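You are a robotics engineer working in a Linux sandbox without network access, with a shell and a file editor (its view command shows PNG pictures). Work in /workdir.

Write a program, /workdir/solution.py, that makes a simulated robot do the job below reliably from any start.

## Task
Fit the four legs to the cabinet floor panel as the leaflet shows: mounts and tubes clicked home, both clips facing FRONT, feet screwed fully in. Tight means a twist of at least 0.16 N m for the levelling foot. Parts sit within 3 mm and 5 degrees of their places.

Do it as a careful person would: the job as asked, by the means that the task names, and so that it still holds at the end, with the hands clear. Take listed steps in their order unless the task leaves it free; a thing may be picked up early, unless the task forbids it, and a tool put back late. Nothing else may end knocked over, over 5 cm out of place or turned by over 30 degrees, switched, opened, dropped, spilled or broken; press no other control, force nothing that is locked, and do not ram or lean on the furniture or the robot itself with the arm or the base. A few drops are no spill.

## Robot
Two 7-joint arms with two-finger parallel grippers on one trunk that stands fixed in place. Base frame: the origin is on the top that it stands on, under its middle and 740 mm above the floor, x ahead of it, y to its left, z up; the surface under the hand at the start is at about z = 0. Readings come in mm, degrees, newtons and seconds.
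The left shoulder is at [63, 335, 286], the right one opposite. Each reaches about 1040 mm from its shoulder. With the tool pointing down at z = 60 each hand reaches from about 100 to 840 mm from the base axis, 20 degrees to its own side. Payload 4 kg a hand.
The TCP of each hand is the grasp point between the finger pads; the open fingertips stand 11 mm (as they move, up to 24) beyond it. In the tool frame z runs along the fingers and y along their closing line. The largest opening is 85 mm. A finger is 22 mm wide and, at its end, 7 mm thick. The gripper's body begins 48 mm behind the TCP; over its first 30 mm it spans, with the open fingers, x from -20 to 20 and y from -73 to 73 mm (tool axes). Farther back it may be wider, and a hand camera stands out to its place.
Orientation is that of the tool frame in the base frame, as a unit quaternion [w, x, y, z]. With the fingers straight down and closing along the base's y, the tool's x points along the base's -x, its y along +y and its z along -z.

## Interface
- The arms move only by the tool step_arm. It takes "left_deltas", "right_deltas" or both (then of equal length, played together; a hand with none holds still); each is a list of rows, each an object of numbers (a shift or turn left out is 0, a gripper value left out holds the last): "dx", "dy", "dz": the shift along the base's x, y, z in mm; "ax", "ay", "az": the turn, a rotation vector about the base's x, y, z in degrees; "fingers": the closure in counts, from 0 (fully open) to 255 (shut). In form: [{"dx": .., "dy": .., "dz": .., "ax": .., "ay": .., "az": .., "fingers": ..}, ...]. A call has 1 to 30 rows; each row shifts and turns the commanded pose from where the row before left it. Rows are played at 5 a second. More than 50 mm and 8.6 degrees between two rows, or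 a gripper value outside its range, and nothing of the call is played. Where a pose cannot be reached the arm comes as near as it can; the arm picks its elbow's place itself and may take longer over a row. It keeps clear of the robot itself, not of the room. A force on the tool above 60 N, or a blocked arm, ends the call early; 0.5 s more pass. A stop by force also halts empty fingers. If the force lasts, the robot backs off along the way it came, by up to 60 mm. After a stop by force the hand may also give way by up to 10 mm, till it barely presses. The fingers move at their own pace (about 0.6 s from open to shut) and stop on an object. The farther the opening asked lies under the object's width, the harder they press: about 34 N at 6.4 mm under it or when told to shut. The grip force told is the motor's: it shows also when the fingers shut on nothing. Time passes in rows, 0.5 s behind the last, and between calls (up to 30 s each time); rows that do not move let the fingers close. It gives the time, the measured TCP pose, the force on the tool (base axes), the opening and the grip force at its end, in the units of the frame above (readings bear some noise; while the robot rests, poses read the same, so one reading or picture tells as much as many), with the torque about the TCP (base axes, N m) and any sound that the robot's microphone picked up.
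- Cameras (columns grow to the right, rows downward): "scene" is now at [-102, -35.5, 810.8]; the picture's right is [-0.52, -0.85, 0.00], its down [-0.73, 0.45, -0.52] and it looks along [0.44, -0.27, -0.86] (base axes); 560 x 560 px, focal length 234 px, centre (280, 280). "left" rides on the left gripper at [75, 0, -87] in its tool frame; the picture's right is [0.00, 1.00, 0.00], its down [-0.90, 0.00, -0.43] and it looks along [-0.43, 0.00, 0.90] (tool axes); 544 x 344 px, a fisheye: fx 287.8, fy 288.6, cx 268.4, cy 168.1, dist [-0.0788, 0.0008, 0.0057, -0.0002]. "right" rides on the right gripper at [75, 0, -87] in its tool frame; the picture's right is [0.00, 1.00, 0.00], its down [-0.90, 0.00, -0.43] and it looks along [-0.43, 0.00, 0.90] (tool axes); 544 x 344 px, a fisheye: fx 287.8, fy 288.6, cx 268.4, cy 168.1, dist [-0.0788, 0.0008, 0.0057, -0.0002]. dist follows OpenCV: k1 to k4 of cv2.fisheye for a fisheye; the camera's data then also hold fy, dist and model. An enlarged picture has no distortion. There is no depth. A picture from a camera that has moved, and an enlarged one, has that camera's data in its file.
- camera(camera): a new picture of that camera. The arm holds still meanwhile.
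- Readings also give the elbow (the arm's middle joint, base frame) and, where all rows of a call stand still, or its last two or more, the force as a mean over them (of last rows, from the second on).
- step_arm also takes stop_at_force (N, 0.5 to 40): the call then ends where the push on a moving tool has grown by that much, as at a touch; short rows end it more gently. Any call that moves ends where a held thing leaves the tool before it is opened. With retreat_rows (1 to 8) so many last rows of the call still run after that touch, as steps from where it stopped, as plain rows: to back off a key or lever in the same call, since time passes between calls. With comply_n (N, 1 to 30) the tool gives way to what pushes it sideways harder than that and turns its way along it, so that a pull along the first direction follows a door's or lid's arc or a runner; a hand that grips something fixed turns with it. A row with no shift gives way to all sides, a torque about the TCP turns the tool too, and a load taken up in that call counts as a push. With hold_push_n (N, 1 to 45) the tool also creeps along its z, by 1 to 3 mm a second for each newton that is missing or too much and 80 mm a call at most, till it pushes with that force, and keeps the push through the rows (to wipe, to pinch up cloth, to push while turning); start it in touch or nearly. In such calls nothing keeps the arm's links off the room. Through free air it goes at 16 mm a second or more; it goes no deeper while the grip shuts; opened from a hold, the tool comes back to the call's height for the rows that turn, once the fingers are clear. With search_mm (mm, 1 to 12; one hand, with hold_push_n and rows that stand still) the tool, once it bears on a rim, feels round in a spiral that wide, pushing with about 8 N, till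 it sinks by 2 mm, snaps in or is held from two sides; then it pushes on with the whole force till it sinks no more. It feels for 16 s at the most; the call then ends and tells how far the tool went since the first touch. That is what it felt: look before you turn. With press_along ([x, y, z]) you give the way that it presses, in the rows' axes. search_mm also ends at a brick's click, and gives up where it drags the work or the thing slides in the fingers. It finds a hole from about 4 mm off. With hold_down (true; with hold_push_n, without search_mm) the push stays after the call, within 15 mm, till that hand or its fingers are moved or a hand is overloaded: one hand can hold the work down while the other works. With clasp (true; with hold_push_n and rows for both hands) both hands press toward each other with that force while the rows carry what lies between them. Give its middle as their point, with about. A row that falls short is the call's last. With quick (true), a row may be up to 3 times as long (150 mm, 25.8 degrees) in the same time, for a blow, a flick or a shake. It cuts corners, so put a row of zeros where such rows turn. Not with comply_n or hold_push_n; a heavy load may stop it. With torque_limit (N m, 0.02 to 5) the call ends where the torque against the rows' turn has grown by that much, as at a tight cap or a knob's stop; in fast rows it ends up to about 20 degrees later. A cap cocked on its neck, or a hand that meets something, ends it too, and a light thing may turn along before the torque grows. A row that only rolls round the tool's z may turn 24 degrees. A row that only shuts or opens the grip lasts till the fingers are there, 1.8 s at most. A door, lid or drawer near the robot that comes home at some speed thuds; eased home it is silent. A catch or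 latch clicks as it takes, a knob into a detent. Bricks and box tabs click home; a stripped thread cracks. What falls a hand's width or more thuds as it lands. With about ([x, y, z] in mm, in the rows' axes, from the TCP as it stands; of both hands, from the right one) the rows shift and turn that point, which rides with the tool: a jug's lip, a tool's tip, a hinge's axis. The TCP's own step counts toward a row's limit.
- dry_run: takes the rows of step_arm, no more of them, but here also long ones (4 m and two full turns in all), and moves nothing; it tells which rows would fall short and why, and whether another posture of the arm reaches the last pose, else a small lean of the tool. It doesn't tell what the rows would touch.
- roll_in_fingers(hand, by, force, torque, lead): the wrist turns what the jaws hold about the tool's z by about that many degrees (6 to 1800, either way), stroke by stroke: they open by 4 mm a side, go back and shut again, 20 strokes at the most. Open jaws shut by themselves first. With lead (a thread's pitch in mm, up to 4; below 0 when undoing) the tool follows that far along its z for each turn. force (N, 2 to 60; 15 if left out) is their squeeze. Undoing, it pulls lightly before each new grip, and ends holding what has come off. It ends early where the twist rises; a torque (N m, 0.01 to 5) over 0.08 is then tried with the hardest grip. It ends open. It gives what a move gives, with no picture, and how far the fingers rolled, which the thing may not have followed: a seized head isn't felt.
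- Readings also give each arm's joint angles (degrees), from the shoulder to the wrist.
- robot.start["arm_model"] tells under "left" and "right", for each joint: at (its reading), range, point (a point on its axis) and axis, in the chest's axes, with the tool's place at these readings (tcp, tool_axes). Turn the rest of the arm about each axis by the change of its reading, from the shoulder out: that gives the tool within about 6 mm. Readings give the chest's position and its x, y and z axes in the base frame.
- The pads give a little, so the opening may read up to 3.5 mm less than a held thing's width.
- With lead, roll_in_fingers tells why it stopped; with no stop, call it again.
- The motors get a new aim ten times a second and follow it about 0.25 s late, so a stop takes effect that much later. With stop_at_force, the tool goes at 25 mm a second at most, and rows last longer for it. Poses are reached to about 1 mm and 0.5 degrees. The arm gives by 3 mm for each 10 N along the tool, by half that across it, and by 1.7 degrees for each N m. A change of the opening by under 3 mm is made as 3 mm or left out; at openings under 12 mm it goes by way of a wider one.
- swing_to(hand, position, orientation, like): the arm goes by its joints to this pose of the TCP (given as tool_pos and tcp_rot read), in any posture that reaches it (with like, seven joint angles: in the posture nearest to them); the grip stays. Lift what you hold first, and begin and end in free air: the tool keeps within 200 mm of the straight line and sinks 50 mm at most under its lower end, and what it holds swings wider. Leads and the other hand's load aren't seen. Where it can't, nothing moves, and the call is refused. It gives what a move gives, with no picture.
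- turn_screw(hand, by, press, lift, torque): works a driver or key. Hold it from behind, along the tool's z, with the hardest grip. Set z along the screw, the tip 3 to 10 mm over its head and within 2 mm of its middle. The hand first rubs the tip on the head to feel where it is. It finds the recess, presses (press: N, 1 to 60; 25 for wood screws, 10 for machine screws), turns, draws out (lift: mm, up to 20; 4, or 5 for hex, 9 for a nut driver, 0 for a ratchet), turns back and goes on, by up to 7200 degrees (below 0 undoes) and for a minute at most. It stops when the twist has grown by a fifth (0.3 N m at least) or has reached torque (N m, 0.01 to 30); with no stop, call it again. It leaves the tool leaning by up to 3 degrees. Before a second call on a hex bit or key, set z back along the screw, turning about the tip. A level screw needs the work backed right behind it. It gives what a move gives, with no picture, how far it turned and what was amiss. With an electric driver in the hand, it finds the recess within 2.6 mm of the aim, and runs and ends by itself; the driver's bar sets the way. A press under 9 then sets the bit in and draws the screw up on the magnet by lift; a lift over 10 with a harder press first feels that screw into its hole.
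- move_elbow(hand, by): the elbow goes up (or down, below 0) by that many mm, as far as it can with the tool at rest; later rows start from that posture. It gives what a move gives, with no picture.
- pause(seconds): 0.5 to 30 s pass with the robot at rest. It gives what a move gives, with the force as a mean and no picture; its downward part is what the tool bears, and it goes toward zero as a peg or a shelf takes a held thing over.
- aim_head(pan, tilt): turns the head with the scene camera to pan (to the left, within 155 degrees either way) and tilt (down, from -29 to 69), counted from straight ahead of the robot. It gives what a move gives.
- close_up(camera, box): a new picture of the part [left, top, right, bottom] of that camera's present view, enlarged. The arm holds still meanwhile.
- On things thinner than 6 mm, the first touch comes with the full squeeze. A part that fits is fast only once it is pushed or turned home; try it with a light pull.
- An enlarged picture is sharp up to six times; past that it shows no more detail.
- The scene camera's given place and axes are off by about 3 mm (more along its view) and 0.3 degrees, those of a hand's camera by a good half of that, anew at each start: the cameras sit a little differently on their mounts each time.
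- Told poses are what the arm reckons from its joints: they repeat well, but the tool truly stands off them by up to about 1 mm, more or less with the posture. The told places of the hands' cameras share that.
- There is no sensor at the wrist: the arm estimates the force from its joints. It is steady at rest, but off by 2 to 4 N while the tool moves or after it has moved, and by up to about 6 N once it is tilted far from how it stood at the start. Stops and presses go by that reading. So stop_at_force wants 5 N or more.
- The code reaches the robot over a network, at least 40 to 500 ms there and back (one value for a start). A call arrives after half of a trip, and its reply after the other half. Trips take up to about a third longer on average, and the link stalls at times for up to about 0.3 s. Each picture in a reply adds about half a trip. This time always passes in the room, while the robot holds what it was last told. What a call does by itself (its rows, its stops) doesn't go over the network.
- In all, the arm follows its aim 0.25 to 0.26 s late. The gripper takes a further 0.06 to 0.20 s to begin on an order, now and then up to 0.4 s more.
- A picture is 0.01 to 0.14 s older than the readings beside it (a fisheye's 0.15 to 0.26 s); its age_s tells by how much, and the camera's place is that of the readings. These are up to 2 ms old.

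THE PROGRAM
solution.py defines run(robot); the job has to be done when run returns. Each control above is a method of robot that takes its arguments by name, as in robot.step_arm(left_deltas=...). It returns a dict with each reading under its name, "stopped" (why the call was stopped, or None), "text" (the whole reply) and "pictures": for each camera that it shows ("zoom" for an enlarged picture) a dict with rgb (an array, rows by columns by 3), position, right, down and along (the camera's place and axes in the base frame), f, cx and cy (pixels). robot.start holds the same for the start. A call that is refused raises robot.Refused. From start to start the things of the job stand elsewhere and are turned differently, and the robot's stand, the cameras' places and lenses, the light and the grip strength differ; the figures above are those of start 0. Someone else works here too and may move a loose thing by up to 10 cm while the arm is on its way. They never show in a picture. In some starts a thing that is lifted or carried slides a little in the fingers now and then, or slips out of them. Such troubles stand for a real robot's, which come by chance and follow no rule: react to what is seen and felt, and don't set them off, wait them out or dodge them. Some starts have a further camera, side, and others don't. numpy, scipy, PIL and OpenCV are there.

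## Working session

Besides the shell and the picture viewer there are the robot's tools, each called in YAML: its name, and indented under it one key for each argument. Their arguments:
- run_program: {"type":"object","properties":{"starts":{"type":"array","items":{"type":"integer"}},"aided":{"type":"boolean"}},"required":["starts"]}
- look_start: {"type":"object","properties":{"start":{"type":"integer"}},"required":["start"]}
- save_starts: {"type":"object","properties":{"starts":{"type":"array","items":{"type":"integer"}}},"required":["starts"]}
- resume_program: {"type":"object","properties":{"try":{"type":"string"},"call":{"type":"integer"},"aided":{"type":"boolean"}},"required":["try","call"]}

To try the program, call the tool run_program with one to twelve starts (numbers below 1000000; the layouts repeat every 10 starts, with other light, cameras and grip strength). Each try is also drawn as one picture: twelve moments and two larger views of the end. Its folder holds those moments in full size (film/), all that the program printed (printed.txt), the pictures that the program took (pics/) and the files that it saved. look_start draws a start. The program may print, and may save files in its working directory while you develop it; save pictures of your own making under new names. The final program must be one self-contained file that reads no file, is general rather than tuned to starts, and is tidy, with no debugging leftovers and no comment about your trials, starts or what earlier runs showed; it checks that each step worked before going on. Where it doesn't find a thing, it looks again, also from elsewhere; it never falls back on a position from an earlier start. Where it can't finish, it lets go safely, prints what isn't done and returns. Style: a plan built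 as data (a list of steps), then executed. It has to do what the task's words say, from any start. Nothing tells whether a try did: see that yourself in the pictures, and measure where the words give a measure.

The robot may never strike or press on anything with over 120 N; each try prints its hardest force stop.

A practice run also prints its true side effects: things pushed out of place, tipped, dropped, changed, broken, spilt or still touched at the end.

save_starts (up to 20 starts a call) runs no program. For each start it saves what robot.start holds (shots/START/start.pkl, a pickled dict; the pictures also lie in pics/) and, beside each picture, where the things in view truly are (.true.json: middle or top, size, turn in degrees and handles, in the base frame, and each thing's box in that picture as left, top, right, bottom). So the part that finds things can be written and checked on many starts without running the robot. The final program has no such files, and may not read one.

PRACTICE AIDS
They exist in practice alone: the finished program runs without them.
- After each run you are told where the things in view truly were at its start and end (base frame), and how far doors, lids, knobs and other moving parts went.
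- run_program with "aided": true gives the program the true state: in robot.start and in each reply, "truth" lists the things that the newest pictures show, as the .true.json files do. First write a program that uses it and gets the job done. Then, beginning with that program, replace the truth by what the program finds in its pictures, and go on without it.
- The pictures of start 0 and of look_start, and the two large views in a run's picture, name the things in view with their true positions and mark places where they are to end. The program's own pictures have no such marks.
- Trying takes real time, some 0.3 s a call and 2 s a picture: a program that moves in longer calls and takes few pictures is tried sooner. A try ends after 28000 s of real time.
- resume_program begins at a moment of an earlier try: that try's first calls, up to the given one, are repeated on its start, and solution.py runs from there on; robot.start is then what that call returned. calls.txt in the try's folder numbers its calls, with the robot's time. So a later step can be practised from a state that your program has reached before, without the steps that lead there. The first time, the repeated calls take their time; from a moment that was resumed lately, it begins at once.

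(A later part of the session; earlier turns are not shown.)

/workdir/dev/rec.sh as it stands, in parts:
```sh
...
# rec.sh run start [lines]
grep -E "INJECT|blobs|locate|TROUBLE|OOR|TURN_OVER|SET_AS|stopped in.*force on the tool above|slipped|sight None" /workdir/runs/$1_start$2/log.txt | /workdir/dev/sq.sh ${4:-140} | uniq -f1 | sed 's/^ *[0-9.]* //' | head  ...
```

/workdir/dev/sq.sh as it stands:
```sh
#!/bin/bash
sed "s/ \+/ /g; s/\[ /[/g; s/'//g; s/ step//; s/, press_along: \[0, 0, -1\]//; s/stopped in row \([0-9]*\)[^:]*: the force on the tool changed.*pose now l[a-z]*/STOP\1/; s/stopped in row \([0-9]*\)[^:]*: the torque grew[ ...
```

run_program:
  starts: [20,21,22,23,24,25,26,27,28,29]
  aided: true

```text
start 20: the program ran to its end; ended at 2079 s after 1027 calls; force stops 0; side effects: none; picture: runs/060_start20/film.png
truly, at the start (base frame, mm): toe kick clip middle [449.0, -89.0, 14.0], turned -73.0 degrees; toe kick clip middle [540.0, -42.0, 14.0], turned -130.0 degrees; leg mount middle [299.0, -49.0, 28.0], turned 25.0 degrees; leg tube middle [439.0, -572.0, 55.0], turned -91.0 degrees; levelling foot middle [570.0, -625.0, 22.0], turned -86.0 degrees; leg mount middle [266.0, 24.0, 28.0], turned 25.0 degrees; leg tube middle [359.0, -570.0, 55.0], turned -91.0 degrees; levelling foot middle [20.0, -577.0, 22.0], turned 55.0 degrees; leg mount middle [195.0, -96.0, 28.0], turned 25.0 degrees; leg tube middle [279.0, -569.0, 55.0], turned -91.0 degrees; levelling foot middle [277.0, -649.0, 30.0], turned -91.0 degrees; leg mount middle [162.0, -24.0, 28.0], turned 25.0 degrees; leg tube middle [199.0, -567.0, 55.0], turned -91.0 degrees; levelling foot middle [108.0, -489.0, 22.0], turned -23.0 degrees; drilled board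 middle [231.0, -36.0, 10.0], turned -65.0 degrees; drilled block middle [318.0, -609.0, 15.0], turned -91.0 degrees
truly, at the end (base frame, mm): toe kick clip middle [242.0, -427.0, 62.0], turned -89.0 degrees; toe kick clip middle [241.0, -236.0, 62.0], turned -89.0 degrees; leg mount middle [406.0, -236.0, 28.0], turned -90.0 degrees; leg tube middle [406.0, -426.0, 73.0], turned -92.0 degrees; levelling foot middle [406.0, -426.0, 119.0], turned -74.0 degrees; leg mount middle [406.0, -426.0, 28.0], turned -90.0 degrees; leg tube middle [406.0, -236.0, 73.0], turned -2.0 degrees; levelling foot middle [246.0, -426.0, 119.0], turned 127.0 degrees; leg mount middle [246.0, -426.0, 28.0], turned 90.0 degrees; leg tube middle [246.0, -236.0, 73.0], turned -91.0 degrees; levelling foot middle [406.0, -236.0, 119.0], turned -11.0 degrees; leg mount middle [246.0, -236.0, 28.0], turned 90.0 degrees; leg tube middle [246.0, -426.0, 73.0], turned -92.0 degrees; levelling foot middle [246.0, -236.0, 119.0], turned 80.0 degrees; leaflet middle [604.0, 553.0, 133.0], turned -90.0 degrees; drilled block middle [318.0, -609.0, 15.0], turned -91.0 degrees
click the back right mount home: the mount did not go home
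All four legs are fitted.
sim 2079 real 1212 calls 1027 ssssssss

start 21: the program ran to its end; ended at 2526 s after 1045 calls; force stops 0; side effects: none; picture: runs/060_start21/film.png
truly, at the start (base frame, mm): toe kick clip middle [443.0, 50.0, 14.0], turned -88.0 degrees; toe kick clip middle [567.0, 94.0, 14.0], turned -99.0 degrees; leg mount middle [338.0, 97.0, 28.0], turned 32.0 degrees; leg tube middle [479.0, -389.0, 55.0], turned -85.0 degrees; levelling foot middle [568.0, -456.0, 22.0], turned 107.0 degrees; leg mount middle [296.0, 165.0, 28.0], turned 32.0 degrees; leg tube middle [399.0, -397.0, 55.0], turned -85.0 degrees; levelling foot middle [407.0, -477.0, 30.0], turned -85.0 degrees; leg mount middle [241.0, 37.0, 28.0], turned 32.0 degrees; leg tube middle [319.0, -404.0, 55.0], turned -85.0 degrees; levelling foot middle [327.0, -484.0, 30.0], turned -85.0 degrees; leg mount middle [199.0, 105.0, 28.0], turned 32.0 degrees; leg tube middle [240.0, -412.0, 55.0], turned -85.0 degrees; levelling foot middle [123.0, -470.0, 22.0], turned 44.0 degrees; drilled board middle [268.0, 101.0, 10.0], turned -58.0 degrees; cabinet floor panel middle [370.0, -180.0, 10.0], turned -90.0 degrees
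truly, at the end (base frame, mm): toe kick clip middle [292.0, -84.0, 62.0], turned -89.0 degrees; toe kick clip middle [292.0, -274.0, 62.0], turned -89.0 degrees; leg mount middle [296.0, -274.0, 28.0], turned -90.0 degrees; leg tube middle [456.0, -84.0, 73.0], turned -92.0 degrees; levelling foot middle [457.0, -274.0, 119.0], turned 82.0 degrees; leg mount middle [456.0, -84.0, 28.0], turned -90.0 degrees; leg tube middle [457.0, -274.0, 73.0], turned -92.0 degrees; levelling foot middle [456.0, -84.0, 119.0], turned -15.0 degrees; leg mount middle [457.0, -274.0, 28.0], turned -90.0 degrees; leg tube middle [296.0, -84.0, 73.0], turned -2.0 degrees; levelling foot middle [296.0, -84.0, 119.0], turned -13.0 degrees; leg mount middle [296.0, -84.0, 28.0], turned -90.0 degrees; leg tube middle [296.0, -274.0, 73.0], turned -1.0 degrees; levelling foot middle [296.0, -274.0, 119.0], turned 118.0 degrees; beaded slat middle [245.0, 388.0, 15.0], turned -89.0 degrees; beaded slat middle [315.0, 386.0, 15.0], turned -91.0 degrees
set the back right foot in: the fingers missed the foot
All four legs are fitted.
sim 2526 real 1464 calls 1045 ssssssss

start 22: the program ran to its end; ended at 2007 s after 975 calls; force stops 0; side effects: none; picture: runs/060_start22/film.png
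truly, at the start (base frame, mm): toe kick clip middle [474.0, 140.0, 14.0], turned -79.0 degrees; toe kick clip middle [538.0, 238.0, 14.0], turned -77.0 degrees; leg mount middle [376.0, 174.0, 28.0], turned -2.0 degrees; leg tube middle [456.0, -325.0, 55.0], turned -96.0 degrees; levelling foot middle [589.0, -360.0, 22.0], turned 108.0 degrees; leg mount middle [379.0, 254.0, 28.0], turned -2.0 degrees; leg tube middle [377.0, -316.0, 55.0], turned -96.0 degrees; levelling foot middle [368.0, -396.0, 30.0], turned -96.0 degrees; leg mount middle [262.0, 178.0, 28.0], turned -2.0 degrees; leg tube middle [297.0, -308.0, 55.0], turned -96.0 degrees; levelling foot middle [289.0, -387.0, 30.0], turned -96.0 degrees; leg mount middle [265.0, 258.0, 28.0], turned -2.0 degrees; leg tube middle [218.0, -300.0, 55.0], turned -96.0 degrees; levelling foot middle [209.0, -379.0, 30.0], turned -96.0 degrees; leaflet middle [642.0, -33.0, 133.0], turned -91.0 degrees; drilled block middle [333.0, -352.0, 15.0], turned -96.0 degrees
truly, at the end (base frame, mm): toe kick clip middle [292.0, -174.0, 62.0], turned -89.0 degrees; toe kick clip middle [292.0, 16.0, 62.0], turned -89.0 degrees; leg mount middle [296.0, 16.0, 28.0], turned -90.0 degrees; leg tube middle [456.0, 16.0, 73.0], turned -92.0 degrees; levelling foot middle [456.0, 16.0, 119.0], turned 151.0 degrees; leg mount middle [457.0, -174.0, 28.0], turned -90.0 degrees; leg tube middle [457.0, -174.0, 73.0], turned -92.0 degrees; levelling foot middle [296.0, 16.0, 119.0], turned -37.0 degrees; leg mount middle [296.0, -174.0, 28.0], turned -90.0 degrees; leg tube middle [296.0, 16.0, 73.0], turned -91.0 degrees; levelling foot middle [296.0, -174.0, 119.0], turned -52.0 degrees; leg mount middle [456.0, 16.0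, 28.0], turned -90.0 degrees; leg tube middle [296.0, -174.0, 73.0], turned -92.0 degrees; levelling foot middle [457.0, -174.0, 119.0], turned -67.0 degrees; beaded slat middle [245.0, 488.0, 15.0], turned -89.0 degrees; beaded slat middle [315.0, 486.0, 15.0], turned -91.0 degrees
All four legs are fitted.
sim 2007 real 1138 calls 975 ssssssssps

start 23: the program ran to its end; ended at 1976 s after 1039 calls; force stops 0; side effects: none; picture: runs/060_start23/film.png
truly, at the start (base frame, mm): toe kick clip middle [368.0, 25.0, 14.0], turned -92.0 degrees; toe kick clip middle [479.0, 79.0, 14.0], turned -83.0 degrees; leg mount middle [260.0, 24.0, 28.0], turned 14.0 degrees; leg tube middle [439.0, -442.0, 55.0], turned -88.0 degrees; levelling foot middle [118.0, -430.0, 22.0], turned 83.0 degrees; leg mount middle [240.0, 102.0, 28.0], turned 14.0 degrees; leg tube middle [359.0, -445.0, 55.0], turned -88.0 degrees; levelling foot middle [571.0, -541.0, 22.0], turned 175.0 degrees; leg mount middle [149.0, -4.0, 28.0], turned 14.0 degrees; leg tube middle [279.0, -448.0, 55.0], turned -88.0 degrees; levelling foot middle [99.0, -525.0, 22.0], turned 123.0 degrees; leg mount middle [129.0, 73.0, 28.0], turned 14.0 degrees; leg tube middle [199.0, -450.0, 55.0], turned -88.0 degrees; levelling foot middle [425.0, -565.0, 22.0], turned -26.0 degrees; drilled board middle [195.0, 49.0, 10.0], turned -76.0 degrees; cabinet floor panel middle [320.0, -230.0, 10.0], turned -90.0 degrees
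truly, at the end (base frame, mm): toe kick clip middle [242.0, -325.0, 62.0], turned -89.0 degrees; toe kick clip middle [242.0, -135.0, 62.0], turned -90.0 degrees; leg mount middle [246.0, -325.0, 28.0], turned -90.0 degrees; leg tube middle [406.0, -325.0, 73.0], turned -92.0 degrees; levelling foot middle [246.0, -325.0, 119.0], turned 154.0 degrees; leg mount middle [406.0, -325.0, 28.0], turned -90.0 degrees; leg tube middle [406.0, -135.0, 73.0], turned -92.0 degrees; levelling foot middle [406.0, -325.0, 119.0], turned -156.0 degrees; leg mount middle [406.0, -135.0, 28.0], turned -90.0 degrees; leg tube middle [246.0, -135.0, 73.0], turned -2.0 degrees; levelling foot middle [246.0, -135.0, 119.0], turned -113.0 degrees; leg mount middle [246.0, -135.0, 28.0], turned 90.0 degrees; leg tube middle [246.0, -325.0, 73.0], turned -1.0 degrees; levelling foot middle [406.0, -135.0, 119.0], turned 44.0 degrees; beaded slat middle [265.0, 336.0, 15.0], turned -91.0 degrees; beaded slat middle [335.0, 338.0, 15.0], turned -89.0 degrees
slide the front right clip on: the clip did not go home
set the front left foot in: the foot slipped out of the fingers
All four legs are fitted.
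sim 1976 real 1180 calls 1039 sssssssspsps

start 24: the program ran to its end; ended at 2011 s after 1012 calls; force stops 0; side effects: none; picture: runs/060_start24/film.png
truly, at the start (base frame, mm): toe kick clip middle [382.0, -143.0, 14.0], turned -96.0 degrees; toe kick clip middle [482.0, -86.0, 14.0], turned -99.0 degrees; leg mount middle [288.0, -129.0, 28.0], turned 4.0 degrees; leg tube middle [409.0, -622.0, 55.0], turned -93.0 degrees; levelling foot middle [404.0, -702.0, 30.0], turned -93.0 degrees; leg mount middle [282.0, -49.0, 28.0], turned 4.0 degrees; leg tube middle [329.0, -617.0, 55.0], turned -93.0 degrees; levelling foot middle [-1.0, -607.0, 22.0], turned 75.0 degrees; leg mount middle [174.0, -137.0, 28.0], turned 4.0 degrees; leg tube middle [249.0, -613.0, 55.0], turned -93.0 degrees; levelling foot middle [91.0, -638.0, 22.0], turned -178.0 degrees; leg mount middle [168.0, -57.0, 28.0], turned 4.0 degrees; leg tube middle [169.0, -608.0, 55.0], turned -93.0 degrees; levelling foot middle [18.0, -439.0, 22.0], turned -1.0 degrees; drilled block middle [287.0, -655.0, 15.0], turned -93.0 degrees; drilled board middle [228.0, -93.0, 10.0], turned -86.0 degrees
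truly, at the end (base frame, mm): toe kick clip middle [191.0, -286.0, 62.0], turned -90.0 degrees; toe kick clip middle [192.0, -475.0, 62.0], turned -89.0 degrees; leg mount middle [196.0, -285.0, 28.0], turned 90.0 degrees; leg tube middle [356.0, -475.0, 73.0], turned -92.0 degrees; levelling foot middle [356.0, -285.0, 119.0], turned -34.0 degrees; leg mount middle [356.0, -475.0, 28.0], turned -90.0 degrees; leg tube middle [356.0, -285.0, 73.0], turned -2.0 degrees; levelling foot middle [196.0, -475.0, 119.0], turned 103.0 degrees; leg mount middle [196.0, -475.0, 28.0], turned -90.0 degrees; leg tube middle [196.0, -475.0, 73.0], turned 178.0 degrees; levelling foot middle [356.0, -475.0, 119.0], turned -115.0 degrees; leg mount middle [356.0, -285.0, 28.0], turned -90.0 degrees; leg tube middle [196.0, -285.0, 73.0], turned 88.0 degrees; levelling foot middle [196.0, -285.0, 119.0], turned 138.0 degrees; leaflet middle [554.0, 503.0, 133.0], turned -90.0 degrees; drilled block middle [287.0, -655.0, 15.0], turned -93.0 degrees
screw the front left foot tight: the foot is not tight yet
All four legs are fitted.
sim 2011 real 1101 calls 1012 sssssssspsps

start 25: the program ran to its end; ended at 1916 s after 1029 calls; force stops 0; side effects: none; picture: runs/060_start25/film.png
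truly, at the start (base frame, mm): toe kick clip middle [456.0, 72.0, 14.0], turned -113.0 degrees; toe kick clip middle [383.0, 143.0, 14.0], turned -86.0 degrees; leg mount middle [229.0, 88.0, 28.0], turned 1.0 degrees; leg tube middle [454.0, -359.0, 55.0], turned -91.0 degrees; levelling foot middle [575.0, -414.0, 22.0], turned 121.0 degrees; leg mount middle [228.0, 168.0, 28.0], turned 1.0 degrees; leg tube middle [374.0, -358.0, 55.0], turned -91.0 degrees; levelling foot middle [373.0, -480.0, 22.0], turned -106.0 degrees; leg mount middle [115.0, 87.0, 28.0], turned 1.0 degrees; leg tube middle [294.0, -356.0, 55.0], turned -91.0 degrees; levelling foot middle [138.0, -186.0, 22.0], turned 87.0 degrees; leg mount middle [114.0, 167.0, 28.0], turned 1.0 degrees; leg tube middle [214.0, -355.0, 55.0], turned -91.0 degrees; levelling foot middle [74.0, -455.0, 22.0], turned 129.0 degrees; leaflet middle [604.0, -130.0, 133.0], turned -90.0 degrees; cabinet floor panel middle [320.0, -130.0, 10.0], turned -90.0 degrees
truly, at the end (base frame, mm): toe kick clip middle [241.0, -34.0, 62.0], turned -90.0 degrees; toe kick clip middle [242.0, -224.0, 62.0], turned -90.0 degrees; leg mount middle [246.0, -35.0, 28.0], turned -91.0 degrees; leg tube middle [406.0, -225.0, 73.0], turned -92.0 degrees; levelling foot middle [246.0, -35.0, 118.0], turned 175.0 degrees; leg mount middle [406.0, -225.0, 28.0], turned -90.0 degrees; leg tube middle [406.0, -35.0, 73.0], turned -91.0 degrees; levelling foot middle [406.0, -225.0, 119.0], turned -64.0 degrees; leg mount middle [406.0, -35.0, 28.0], turned 90.0 degrees; leg tube middle [246.0, -225.0, 73.0], turned -2.0 degrees; levelling foot middle [246.0, -225.0, 119.0], turned 94.0 degrees; leg mount middle [246.0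, -225.0, 28.0], turned 89.0 degrees; leg tube middle [246.0, -35.0, 73.0], turned -92.0 degrees; levelling foot middle [406.0, -35.0, 119.0], turned -38.0 degrees; beaded slat middle [265.0, 436.0, 15.0], turned -91.0 degrees; beaded slat middle [335.0, 438.0, 15.0], turned -89.0 degrees
slide the front right clip on: the clip slipped out of the fingers
screw the front right foot tight: the foot is not tight yet
All four legs are fitted.
sim 1916 real 1141 calls 1029 sssssssspsps

start 26: the program ran to its end; ended at 2248 s after 998 calls; force stops 0; side effects: none; picture: runs/060_start26/film.png
truly, at the start (base frame, mm): toe kick clip middle [469.0, 60.0, 14.0], turned -80.0 degrees; toe kick clip middle [498.0, 155.0, 14.0], turned -118.0 degrees; leg mount middle [357.0, 103.0, 28.0], turned 19.0 degrees; leg tube middle [495.0, -390.0, 55.0], turned -88.0 degrees; levelling foot middle [548.0, -471.0, 22.0], turned 100.0 degrees; leg mount middle [331.0, 178.0, 28.0], turned 19.0 degrees; leg tube middle [415.0, -393.0, 55.0], turned -88.0 degrees; levelling foot middle [418.0, -473.0, 30.0], turned -88.0 degrees; leg mount middle [249.0, 65.0, 28.0], turned 19.0 degrees; leg tube middle [335.0, -396.0, 55.0], turned -88.0 degrees; levelling foot middle [338.0, -476.0, 30.0], turned -88.0 degrees; leg mount middle [223.0, 141.0, 28.0], turned 19.0 degrees; leg tube middle [255.0, -399.0, 55.0], turned -88.0 degrees; levelling foot middle [77.0, -453.0, 22.0], turned 134.0 degrees; drilled block middle [377.0, -435.0, 15.0], turned -88.0 degrees; cabinet floor panel middle [370.0, -180.0, 10.0], turned -90.0 degrees
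truly, at the end (base frame, mm): toe kick clip middle [292.0, -84.0, 62.0], turned -89.0 degrees; toe kick clip middle [292.0, -274.0, 62.0], turned -89.0 degrees; leg mount middle [296.0, -274.0, 28.0], turned -90.0 degrees; leg tube middle [457.0, -274.0, 73.0], turned -2.0 degrees; levelling foot middle [457.0, -274.0, 119.0], turned 129.0 degrees; leg mount middle [297.0, -84.0, 28.0], turned -90.0 degrees; leg tube middle [297.0, -84.0, 73.0], turned -2.0 degrees; levelling foot middle [457.0, -84.0, 119.0], turned -29.0 degrees; leg mount middle [457.0, -274.0, 28.0], turned -90.0 degrees; leg tube middle [457.0, -84.0, 73.0], turned -2.0 degrees; levelling foot middle [297.0, -84.0, 119.0], turned -1.0 degrees; leg mount middle [457.0, -84.0, 28.0], turned -90.0 degrees; leg tube middle [296.0, -274.0, 73.0], turned -1.0 degrees; levelling foot middle [296.0, -274.0, 118.0], turned -122.0 degrees; beaded slat middle [245.0, 388.0, 15.0], turned -89.0 degrees; beaded slat middle [315.0, 386.0, 15.0], turned -91.0 degrees
set the back right foot in: the foot slipped out of the fingers
All four legs are fitted.
sim 2248 real 1295 calls 998 ssssssssps

start 27: the program ran to its end; ended at 1873 s after 974 calls; force stops 0; side effects: none; picture: runs/060_start27/film.png
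truly, at the start (base frame, mm): toe kick clip middle [452.0, -99.0, 14.0], turned -72.0 degrees; toe kick clip middle [459.0, -4.0, 14.0], turned -116.0 degrees; leg mount middle [345.0, -85.0, 28.0], turned 2.0 degrees; leg tube middle [449.0, -555.0, 55.0], turned -93.0 degrees; levelling foot middle [557.0, -594.0, 22.0], turned -124.0 degrees; leg mount middle [342.0, -5.0, 28.0], turned 2.0 degrees; leg tube middle [369.0, -551.0, 55.0], turned -93.0 degrees; levelling foot middle [58.0, -569.0, 22.0], turned -65.0 degrees; leg mount middle [231.0, -90.0, 28.0], turned 2.0 degrees; leg tube middle [289.0, -547.0, 55.0], turned -93.0 degrees; levelling foot middle [119.0, -655.0, 22.0], turned -158.0 degrees; leg mount middle [228.0, -10.0, 28.0], turned 2.0 degrees; leg tube middle [210.0, -543.0, 55.0], turned -93.0 degrees; levelling foot middle [80.0, -463.0, 22.0], turned 180.0 degrees; drilled block middle [327.0, -589.0, 15.0], turned -93.0 degrees; leaflet middle [597.0, -315.0, 133.0], turned -89.0 degrees
truly, at the end (base frame, mm): toe kick clip middle [243.0, -236.0, 62.0], turned -89.0 degrees; toe kick clip middle [241.0, -426.0, 62.0], turned -89.0 degrees; leg mount middle [407.0, -426.0, 28.0], turned -90.0 degrees; leg tube middle [407.0, -236.0, 73.0], turned -91.0 degrees; levelling foot middle [407.0, -426.0, 119.0], turned -111.0 degrees; leg mount middle [407.0, -236.0, 28.0], turned -90.0 degrees; leg tube middle [407.0, -426.0, 73.0], turned -92.0 degrees; levelling foot middle [247.0, -426.0, 119.0], turned -5.0 degrees; leg mount middle [247.0, -236.0, 28.0], turned 90.0 degrees; leg tube middle [247.0, -236.0, 73.0], turned -2.0 degrees; levelling foot middle [407.0, -236.0, 119.0], turned -68.0 degrees; leg mount middle [247.0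, -426.0, 28.0], turned -90.0 degrees; leg tube middle [247.0, -426.0, 73.0], turned -92.0 degrees; levelling foot middle [247.0, -236.0, 119.0], turned -72.0 degrees; leaflet middle [603.0, 553.0, 133.0], turned -90.0 degrees; drilled block middle [327.0, -589.0, 15.0], turned -93.0 degrees
slide the front right clip on: the fingers missed the clip
All four legs are fitted.
sim 1873 real 1084 calls 974 ssssssss

start 28: the program ran to its end; ended at 1809 s after 968 calls; force stops 0; side effects: none; picture: runs/060_start28/film.png
truly, at the start (base frame, mm): toe kick clip middle [433.0, 50.0, 14.0], turned -97.0 degrees; toe kick clip middle [592.0, 126.0, 14.0], turned -73.0 degrees; leg mount middle [312.0, 76.0, 28.0], turned 4.0 degrees; leg tube middle [490.0, -402.0, 55.0], turned -90.0 degrees; levelling foot middle [580.0, -506.0, 22.0], turned 127.0 degrees; leg mount middle [306.0, 155.0, 28.0], turned 4.0 degrees; leg tube middle [410.0, -401.0, 55.0], turned -90.0 degrees; levelling foot middle [410.0, -481.0, 30.0], turned -90.0 degrees; leg mount middle [198.0, 67.0, 28.0], turned 4.0 degrees; leg tube middle [330.0, -401.0, 55.0], turned -90.0 degrees; levelling foot middle [330.0, -481.0, 30.0], turned -90.0 degrees; leg mount middle [192.0, 147.0, 28.0], turned 4.0 degrees; leg tube middle [250.0, -401.0, 55.0], turned -90.0 degrees; levelling foot middle [169.0, -418.0, 22.0], turned -164.0 degrees; leaflet middle [654.0, -180.0, 133.0], turned -90.0 degrees; drilled block middle [370.0, -441.0, 15.0], turned -90.0 degrees
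truly, at the end (base frame, mm): toe kick clip middle [292.0, -84.0, 62.0], turned -89.0 degrees; toe kick clip middle [292.0, -274.0, 62.0], turned -90.0 degrees; leg mount middle [296.0, -274.0, 28.0], turned -90.0 degrees; leg tube middle [297.0, -84.0, 73.0], turned -2.0 degrees; levelling foot middle [457.0, -84.0, 119.0], turned 171.0 degrees; leg mount middle [457.0, -84.0, 28.0], turned -90.0 degrees; leg tube middle [457.0, -274.0, 73.0], turned -92.0 degrees; levelling foot middle [457.0, -274.0, 119.0], turned -62.0 degrees; leg mount middle [297.0, -84.0, 28.0], turned -90.0 degrees; leg tube middle [457.0, -84.0, 73.0], turned -2.0 degrees; levelling foot middle [297.0, -84.0, 119.0], turned -18.0 degrees; leg mount middle [457.0, -274.0, 28.0], turned -90.0 degrees; leg tube middle [296.0, -274.0, 73.0], turned -92.0 degrees; levelling foot middle [296.0, -274.0, 119.0], turned -103.0 degrees; beaded slat middle [245.0, 388.0, 15.0], turned -89.0 degrees; beaded slat middle [315.0, 386.0, 15.0], turned -91.0 degrees
set the front left foot in: the foot was not where it had been seen
All four legs are fitted.
sim 1809 real 1059 calls 968 ssssssssps

start 29: the program ran to its end; ended at 1793 s after 1001 calls; force stops 0; side effects: none; picture: runs/060_start29/film.png
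truly, at the start (base frame, mm): toe kick clip middle [398.0, -269.0, 14.0], turned -96.0 degrees; toe kick clip middle [464.0, -186.0, 14.0], turned -77.0 degrees; leg mount middle [238.0, -237.0, 28.0], turned -6.0 degrees; leg tube middle [390.0, -702.0, 55.0], turned -90.0 degrees; levelling foot middle [495.0, -775.0, 22.0], turned -43.0 degrees; leg mount middle [246.0, -157.0, 28.0], turned -6.0 degrees; leg tube middle [310.0, -702.0, 55.0], turned -90.0 degrees; levelling foot middle [71.0, -468.0, 22.0], turned -124.0 degrees; leg mount middle [125.0, -225.0, 28.0], turned -6.0 degrees; leg tube middle [230.0, -702.0, 55.0], turned -90.0 degrees; levelling foot middle [-3.0, -640.0, 22.0], turned -100.0 degrees; leg mount middle [133.0, -146.0, 28.0], turned -6.0 degrees; leg tube middle [150.0, -702.0, 55.0], turned -90.0 degrees; levelling foot middle [31.0, -772.0, 22.0], turned 102.0 degrees; cup hinge middle [431.0, 38.0, 42.0], turned -93.0 degrees; drilled block middle [270.0, -742.0, 15.0], turned -90.0 degrees
truly, at the end (base frame, mm): toe kick clip middle [192.0, -576.0, 62.0], turned -90.0 degrees; toe kick clip middle [192.0, -386.0, 62.0], turned -91.0 degrees; leg mount middle [357.0, -386.0, 28.0], turned -90.0 degrees; leg tube middle [197.0, -576.0, 73.0], turned -2.0 degrees; levelling foot middle [357.0, -576.0, 119.0], turned -45.0 degrees; leg mount middle [357.0, -576.0, 28.0], turned -90.0 degrees; leg tube middle [197.0, -386.0, 73.0], turned -2.0 degrees; levelling foot middle [197.0, -386.0, 119.0], turned -66.0 degrees; leg mount middle [197.0, -386.0, 28.0], turned -90.0 degrees; leg tube middle [357.0, -386.0, 73.0], turned -2.0 degrees; levelling foot middle [357.0, -386.0, 119.0], turned -23.0 degrees; leg mount middle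 [197.0, -576.0, 28.0], turned -90.0 degrees; leg tube middle [357.0, -576.0, 73.0], turned -92.0 degrees; levelling foot middle [197.0, -576.0, 119.0], turned 130.0 degrees; leaflet middle [554.0, 403.0, 133.0], turned -90.0 degrees; drilled block middle [270.0, -742.0, 15.0], turned -90.0 degrees
slide the front left clip on: the clip did not go home
screw the front left foot tight: the foot is not tight yet
All four legs are fitted.
sim 1793 real 1066 calls 1001 ssssssssps
```

```bash
cd /workdir/runs; f(){ /workdir/dev/sq.sh 300 | sed 's/ J [-0-9 ]*//; s/clip([-0-9,]*)[-0-9/]*//; s/tube([-0-9,]*)[-0-9/]*//;s/hold_push: 8, torque_//; s/np.float64//; s/^ *[0-9.]* //' | cut -c1-165; }; for s in 22 23 24 25 26 28 29; do echo "== $s"; grep -B2 -A1 -E "heard: (snap, )?pop|TSTOP.*pop| pop" 060_start$s/log.txt | f; done; for s in 060_*; do awk '/tighten True/{printf "%s ",$5}' $s/log.txt; done
```

```text
== 22
#263 r 1 [456.7 16.6 159.9 25.5 0.2 0.2] F [1.3 -1. 1. ] T [0.2, 0.22, -0.08] w 68.7 0 foot(456,16,131)153/0 ount(456,16,28)-90/0
#264 r 1 [456.6 16.5 160.5 25.5 0.1 0.2] F [0.6 -0.8 1.3] T [0.19, 0.18, -0.06] w 51.9 17 foot(456,16,131)153/0 ount(456,16,28)-90/0
#265 r 8 {li: 0.4} [456.8 16.8 160. -24.4 0. 0.1] F [-2. -1.1 9.1] T [0.12, 0.05, -0.07] w 51.9 18heard: pop  foot(456,16,130)103/0 ount(456,16,28)-90/0
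#266 r 1 [456.8 16.3 159.7 -24.4 0. 0.1] F [-1. 0.7 2.2] T [0.01, -0.03, -0.07] w 61.5 0heard: snap  foot(456,16,130)103/0 ount(456,16,28)-90/0
== 23
#430 r 7 [406.7 -323. 172.9 -29.7 -0.5 -0.5] F [2. -1.4 1.6] T [0.2, 0.44, 0.15] w 51.6 38 ount(407,-324,28)-90/0 foot(408,-323,143)-153/3
#431 r 12 {stop_at_f: 8} [407.1 -323. 169.8 -29.7 -0.5 -0.5] F [1.7 -1.4 2.3] T [0.18, 0.44, 0.13] w 51.6 38stopped in row 7 (right hand): the force on the tool chan
#432 r 5 {hold_push: 12, search_mm: 2.5} [407.2 -324.1 161. -29.6 0.4 -1.6] F [1.3 1.6 1.6] T [-0.17, 0.4, 0.11] w 51.6 38stopped in row 5 (right hand): it sank and 
#433 r 1 [407.4 -324.1 160.5 -29.7 0.5 -1.6] F [1.9 1.1 0. ] T [-0.24, 0.47, 0.03] w 69.2 0 ount(406,-324,29)-90/0 foot(406,-324,132)-153/0
--
tighten False turned 810 
#952 l 1 [246.8 -324.2 150.6 25.9 -0. -0.4] F [0.2 -1.9 1.2] T [0.01, -0.22, -0.28] w 51.6 39 ount(246,-325,28)-90/0 foot(246,-325,122)57/0 
#953 l 5 {hold_push: 8, comply_n: 2} [246.8 -324.8 150.8 25.9 -0.1 -0.2] F [0.2 0.3 8.4] T [0.15, -0.22, -0.32] w 51.6 39heard: pop  ount(246,-325,28)-90/0 foot(246,
#954 l 1 [246.9 -324.7 150.8 25.9 0.1 -0.2] F [0.1 -1.7 0.6] T [0.1, -0.23, -0.32] w 61.2 0heard: snap  ount(246,-325,28)-90/0 foot(246,-325,121)57/0 
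== 24
#780 l 1 [198.8 -283.9 148.5 25.1 6.7 -0. ] F [0. -1.1 -1.6] T [0.1, 0.2, -0.1] w 60.8 0 ount(196,-285,28)90/0  foot(196,-285,119)149/0
tighten False turned 1068 
#781 l 1 [198.7 -284. 148.7 25.2 7.2 0.2] F [0.5 -0.8 0.6] T [-0.05, 0.22, -0.04] w 51.5 37heard: pop  ount(196,-285,28)90/0  foot(196,-285,119)149/0
#782 l 5 {hold_push: 8, comply_n: 2} [198.8 -283.9 148.5 25.1 7.4 -0.1] F [-0.1 -0.3 7.2] T [0.03, 0.2, 0.03] w 51.5 36heard: snap  ount(196,-285,28)90/0  foot(196,-
#783 l 30 {li: (0.28)} [198.9 -284.1 148.4 21.5 7.1 -0.2] F [0.5 -0.8 7.6] T [0.11, 0.24, 0.08] w 51.5 37heard: pop  ount(196,-285,28)90/0  foot(196,-285,119)145/0
#784 l 1 [198.8 -283.9 148.2 21.5 7.1 -0. ] F [0.4 -1.2 -0.9] T [0.05, 0.18, 0.02] w 61.1 0 ount(196,-285,28)90/0  foot(196,-285,119)145/0
== 25
#835 l 1 [246.1 -224.7 158.7 24.2 -0.1 -0.1] F [1. -0.3 1. ] T [-0.23, -0.18, -0.09] w 51.1 38  foot(246,-225,130)-4/0 ount(246,-225,28)90/0
#836 l 5 {hold_push: 8, comply_n: 2} [246.2 -225.1 158.7 24.3 -0. 0.1] F [-0.1 1.5 8.4] T [0.06, -0.25, -0.08] w 51.1 38  foot(246,-225,130)-4/0 ount(246,-225,28)90/
#837 l 30 {li: (0.38)} [246.3 -224.9 158.4 11.9 -0. 0. ] F [0.3 1.1 8. ] T [-0.23, -0.25, 0.2] w 51.1 38heard: pop   foot(246,-225,129)-16/0 ount(246,-225,28)90/0
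#838 l 1 [246.2 -224.7 158.3 12. -0. 0.1] F [0.4 1. 0.8] T [-0.22, -0.17, 0.13] w 60.8 0  foot(246,-225,129)-16/0 ount(246,-225,28)90/0
--
#946 l 1 [244.9 -224.5 150.3 24.6 -0. 0.2] F [1.7 1.2 2. ] T [-0.22, 0.2, -0.09] w 60.8 0  foot(246,-225,122)7/0 ount(246,-225,28)90/0
run_in True turned 801 
#947 l 1 [245.3 -224.7 150.6 24.5 0.1 0. ] F [0.9 1.2 3.9] T [-0.4, 0.22, 0.0] w 52.0 18heard: pop   foot(246,-224,122)6/0 ount(246,-224,28)90/0
#948 l 8 {li: 0.4} [245.1 -223.9 149.9 -25.4 -0.1 0.1] F [0.3 1.1 6.5] T [0.18, -0.03, 0.07] w 52.0 19  foot(246,-224,121)-43/0 ount(246,-224,28)89/0
== 26
#339 r 1 [455.7 -84.7 152.8 25.1 -0. 0.1] F [-0.1 0.5 -0.1] T [-0.09, 0.16, 0.06] w 51.7 35foot(456,-84,124)62/0  ount(456,-85,28)-90/0
#340 r 5 {hold_push: 8, comply_n: 2} [455.9 -84.6 152.8 25.1 -0. 0.1] F [-2.1 -0.9 7.8] T [-0.11, 0.2, 0.05] w 51.7 35foot(456,-84,124)62/0  ount(456,-84,28)-90/0
#341 r 30 {li: (0.33)} [455.7 -84.2 152.6 13. 0. -0.1] F [-1.3 -1.4 7.4] T [0.27, -0.04, -0.04] w 51.7 36heard: pop foot(456,-84,123)49/0  ount(456,-84,28)-90/0
#342 r 1 [455.7 -84.3 152.6 13. -0.1 -0. ] F [-0.6 0.6 0.2] T [0.21, -0.04, -0.05] w 61.2 0heard: snap foot(456,-84,123)50/0  ount(456,-84,28)-90/0
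== 28
run_in True turned 50 
#816 r 1 [297.9 -274. 158.8 24.8 -0.1 -0.1] F [2.8 -1. -0.9] T [0.07, 0.17, -0.13] w 52.0 17 ount(296,-274,28)-90/0  foot(296,-274,130)-154/0
#817 r 8 {li: 0.4} [298. -274.5 158. -25. -0.4 -0.1] F [0.1 -3.9 9.9] T [-0.03, 0.06, -0.05] w 52.0 17heard: pop  ount(296,-274,28)-90/0  foot(296,-274,129)156/0
#818 r 1 [297.8 -274.8 158. -24.8 -0.2 -0.1] F [0. 0.1 -1. ] T [0.05, 0.05, -0.05] w 61.6 0heard: snap  ount(296,-274,28)-90/0  foot(296,-274,129)156/0
== 29
#748 r 30 {li: (0.34)} [201. -384.2 148. 11.9 14. -0.5] F [0.1 -3.4 8.9] T [-0.21, 0.31, -0.05] w 51.5 40  foot(197,-385,119)-36/0 ount(197,-386,28)-91/0
#749 r 30 {li: (0.29)} [201.1 -384.6 147.8 -0.4 14.1 -0.5] F [-0.4 -1.7 8. ] T [-0.14, 0.18, -0.03] w 51.5 39  foot(197,-385,119)-49/0 ount(197,-385,28)-91/0
#750 r 30 {li: (0.27)} [200.9 -384.7 147.8 -4.5 14.1 -0.6] F [-1.2 -1. 7.4] T [-0.25, 0.05, 0.23] w 51.5 39heard: pop   foot(197,-385,119)-53/0 ount(197,-385,28)-91/
#751 r 1 [200.9 -384.6 147.8 -4.3 14.1 -0.5] F [-0.1 2.3 -1.6] T [-0.33, 0.02, 0.05] w 61.1 0  foot(197,-385,119)-52/0 ount(197,-385,28)-91/0
1082 1084 1084 1083 1072 1068 1083 1083 1082 1082 1083 1083 1072 1084 1084 1075 1085 1081 1079 1085 1085 1082 1084 1072 1085 1069 1069 1082 1083 1084 1081 1085 1085 1086 1084 1080 1081 1084 1084 1084 
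```

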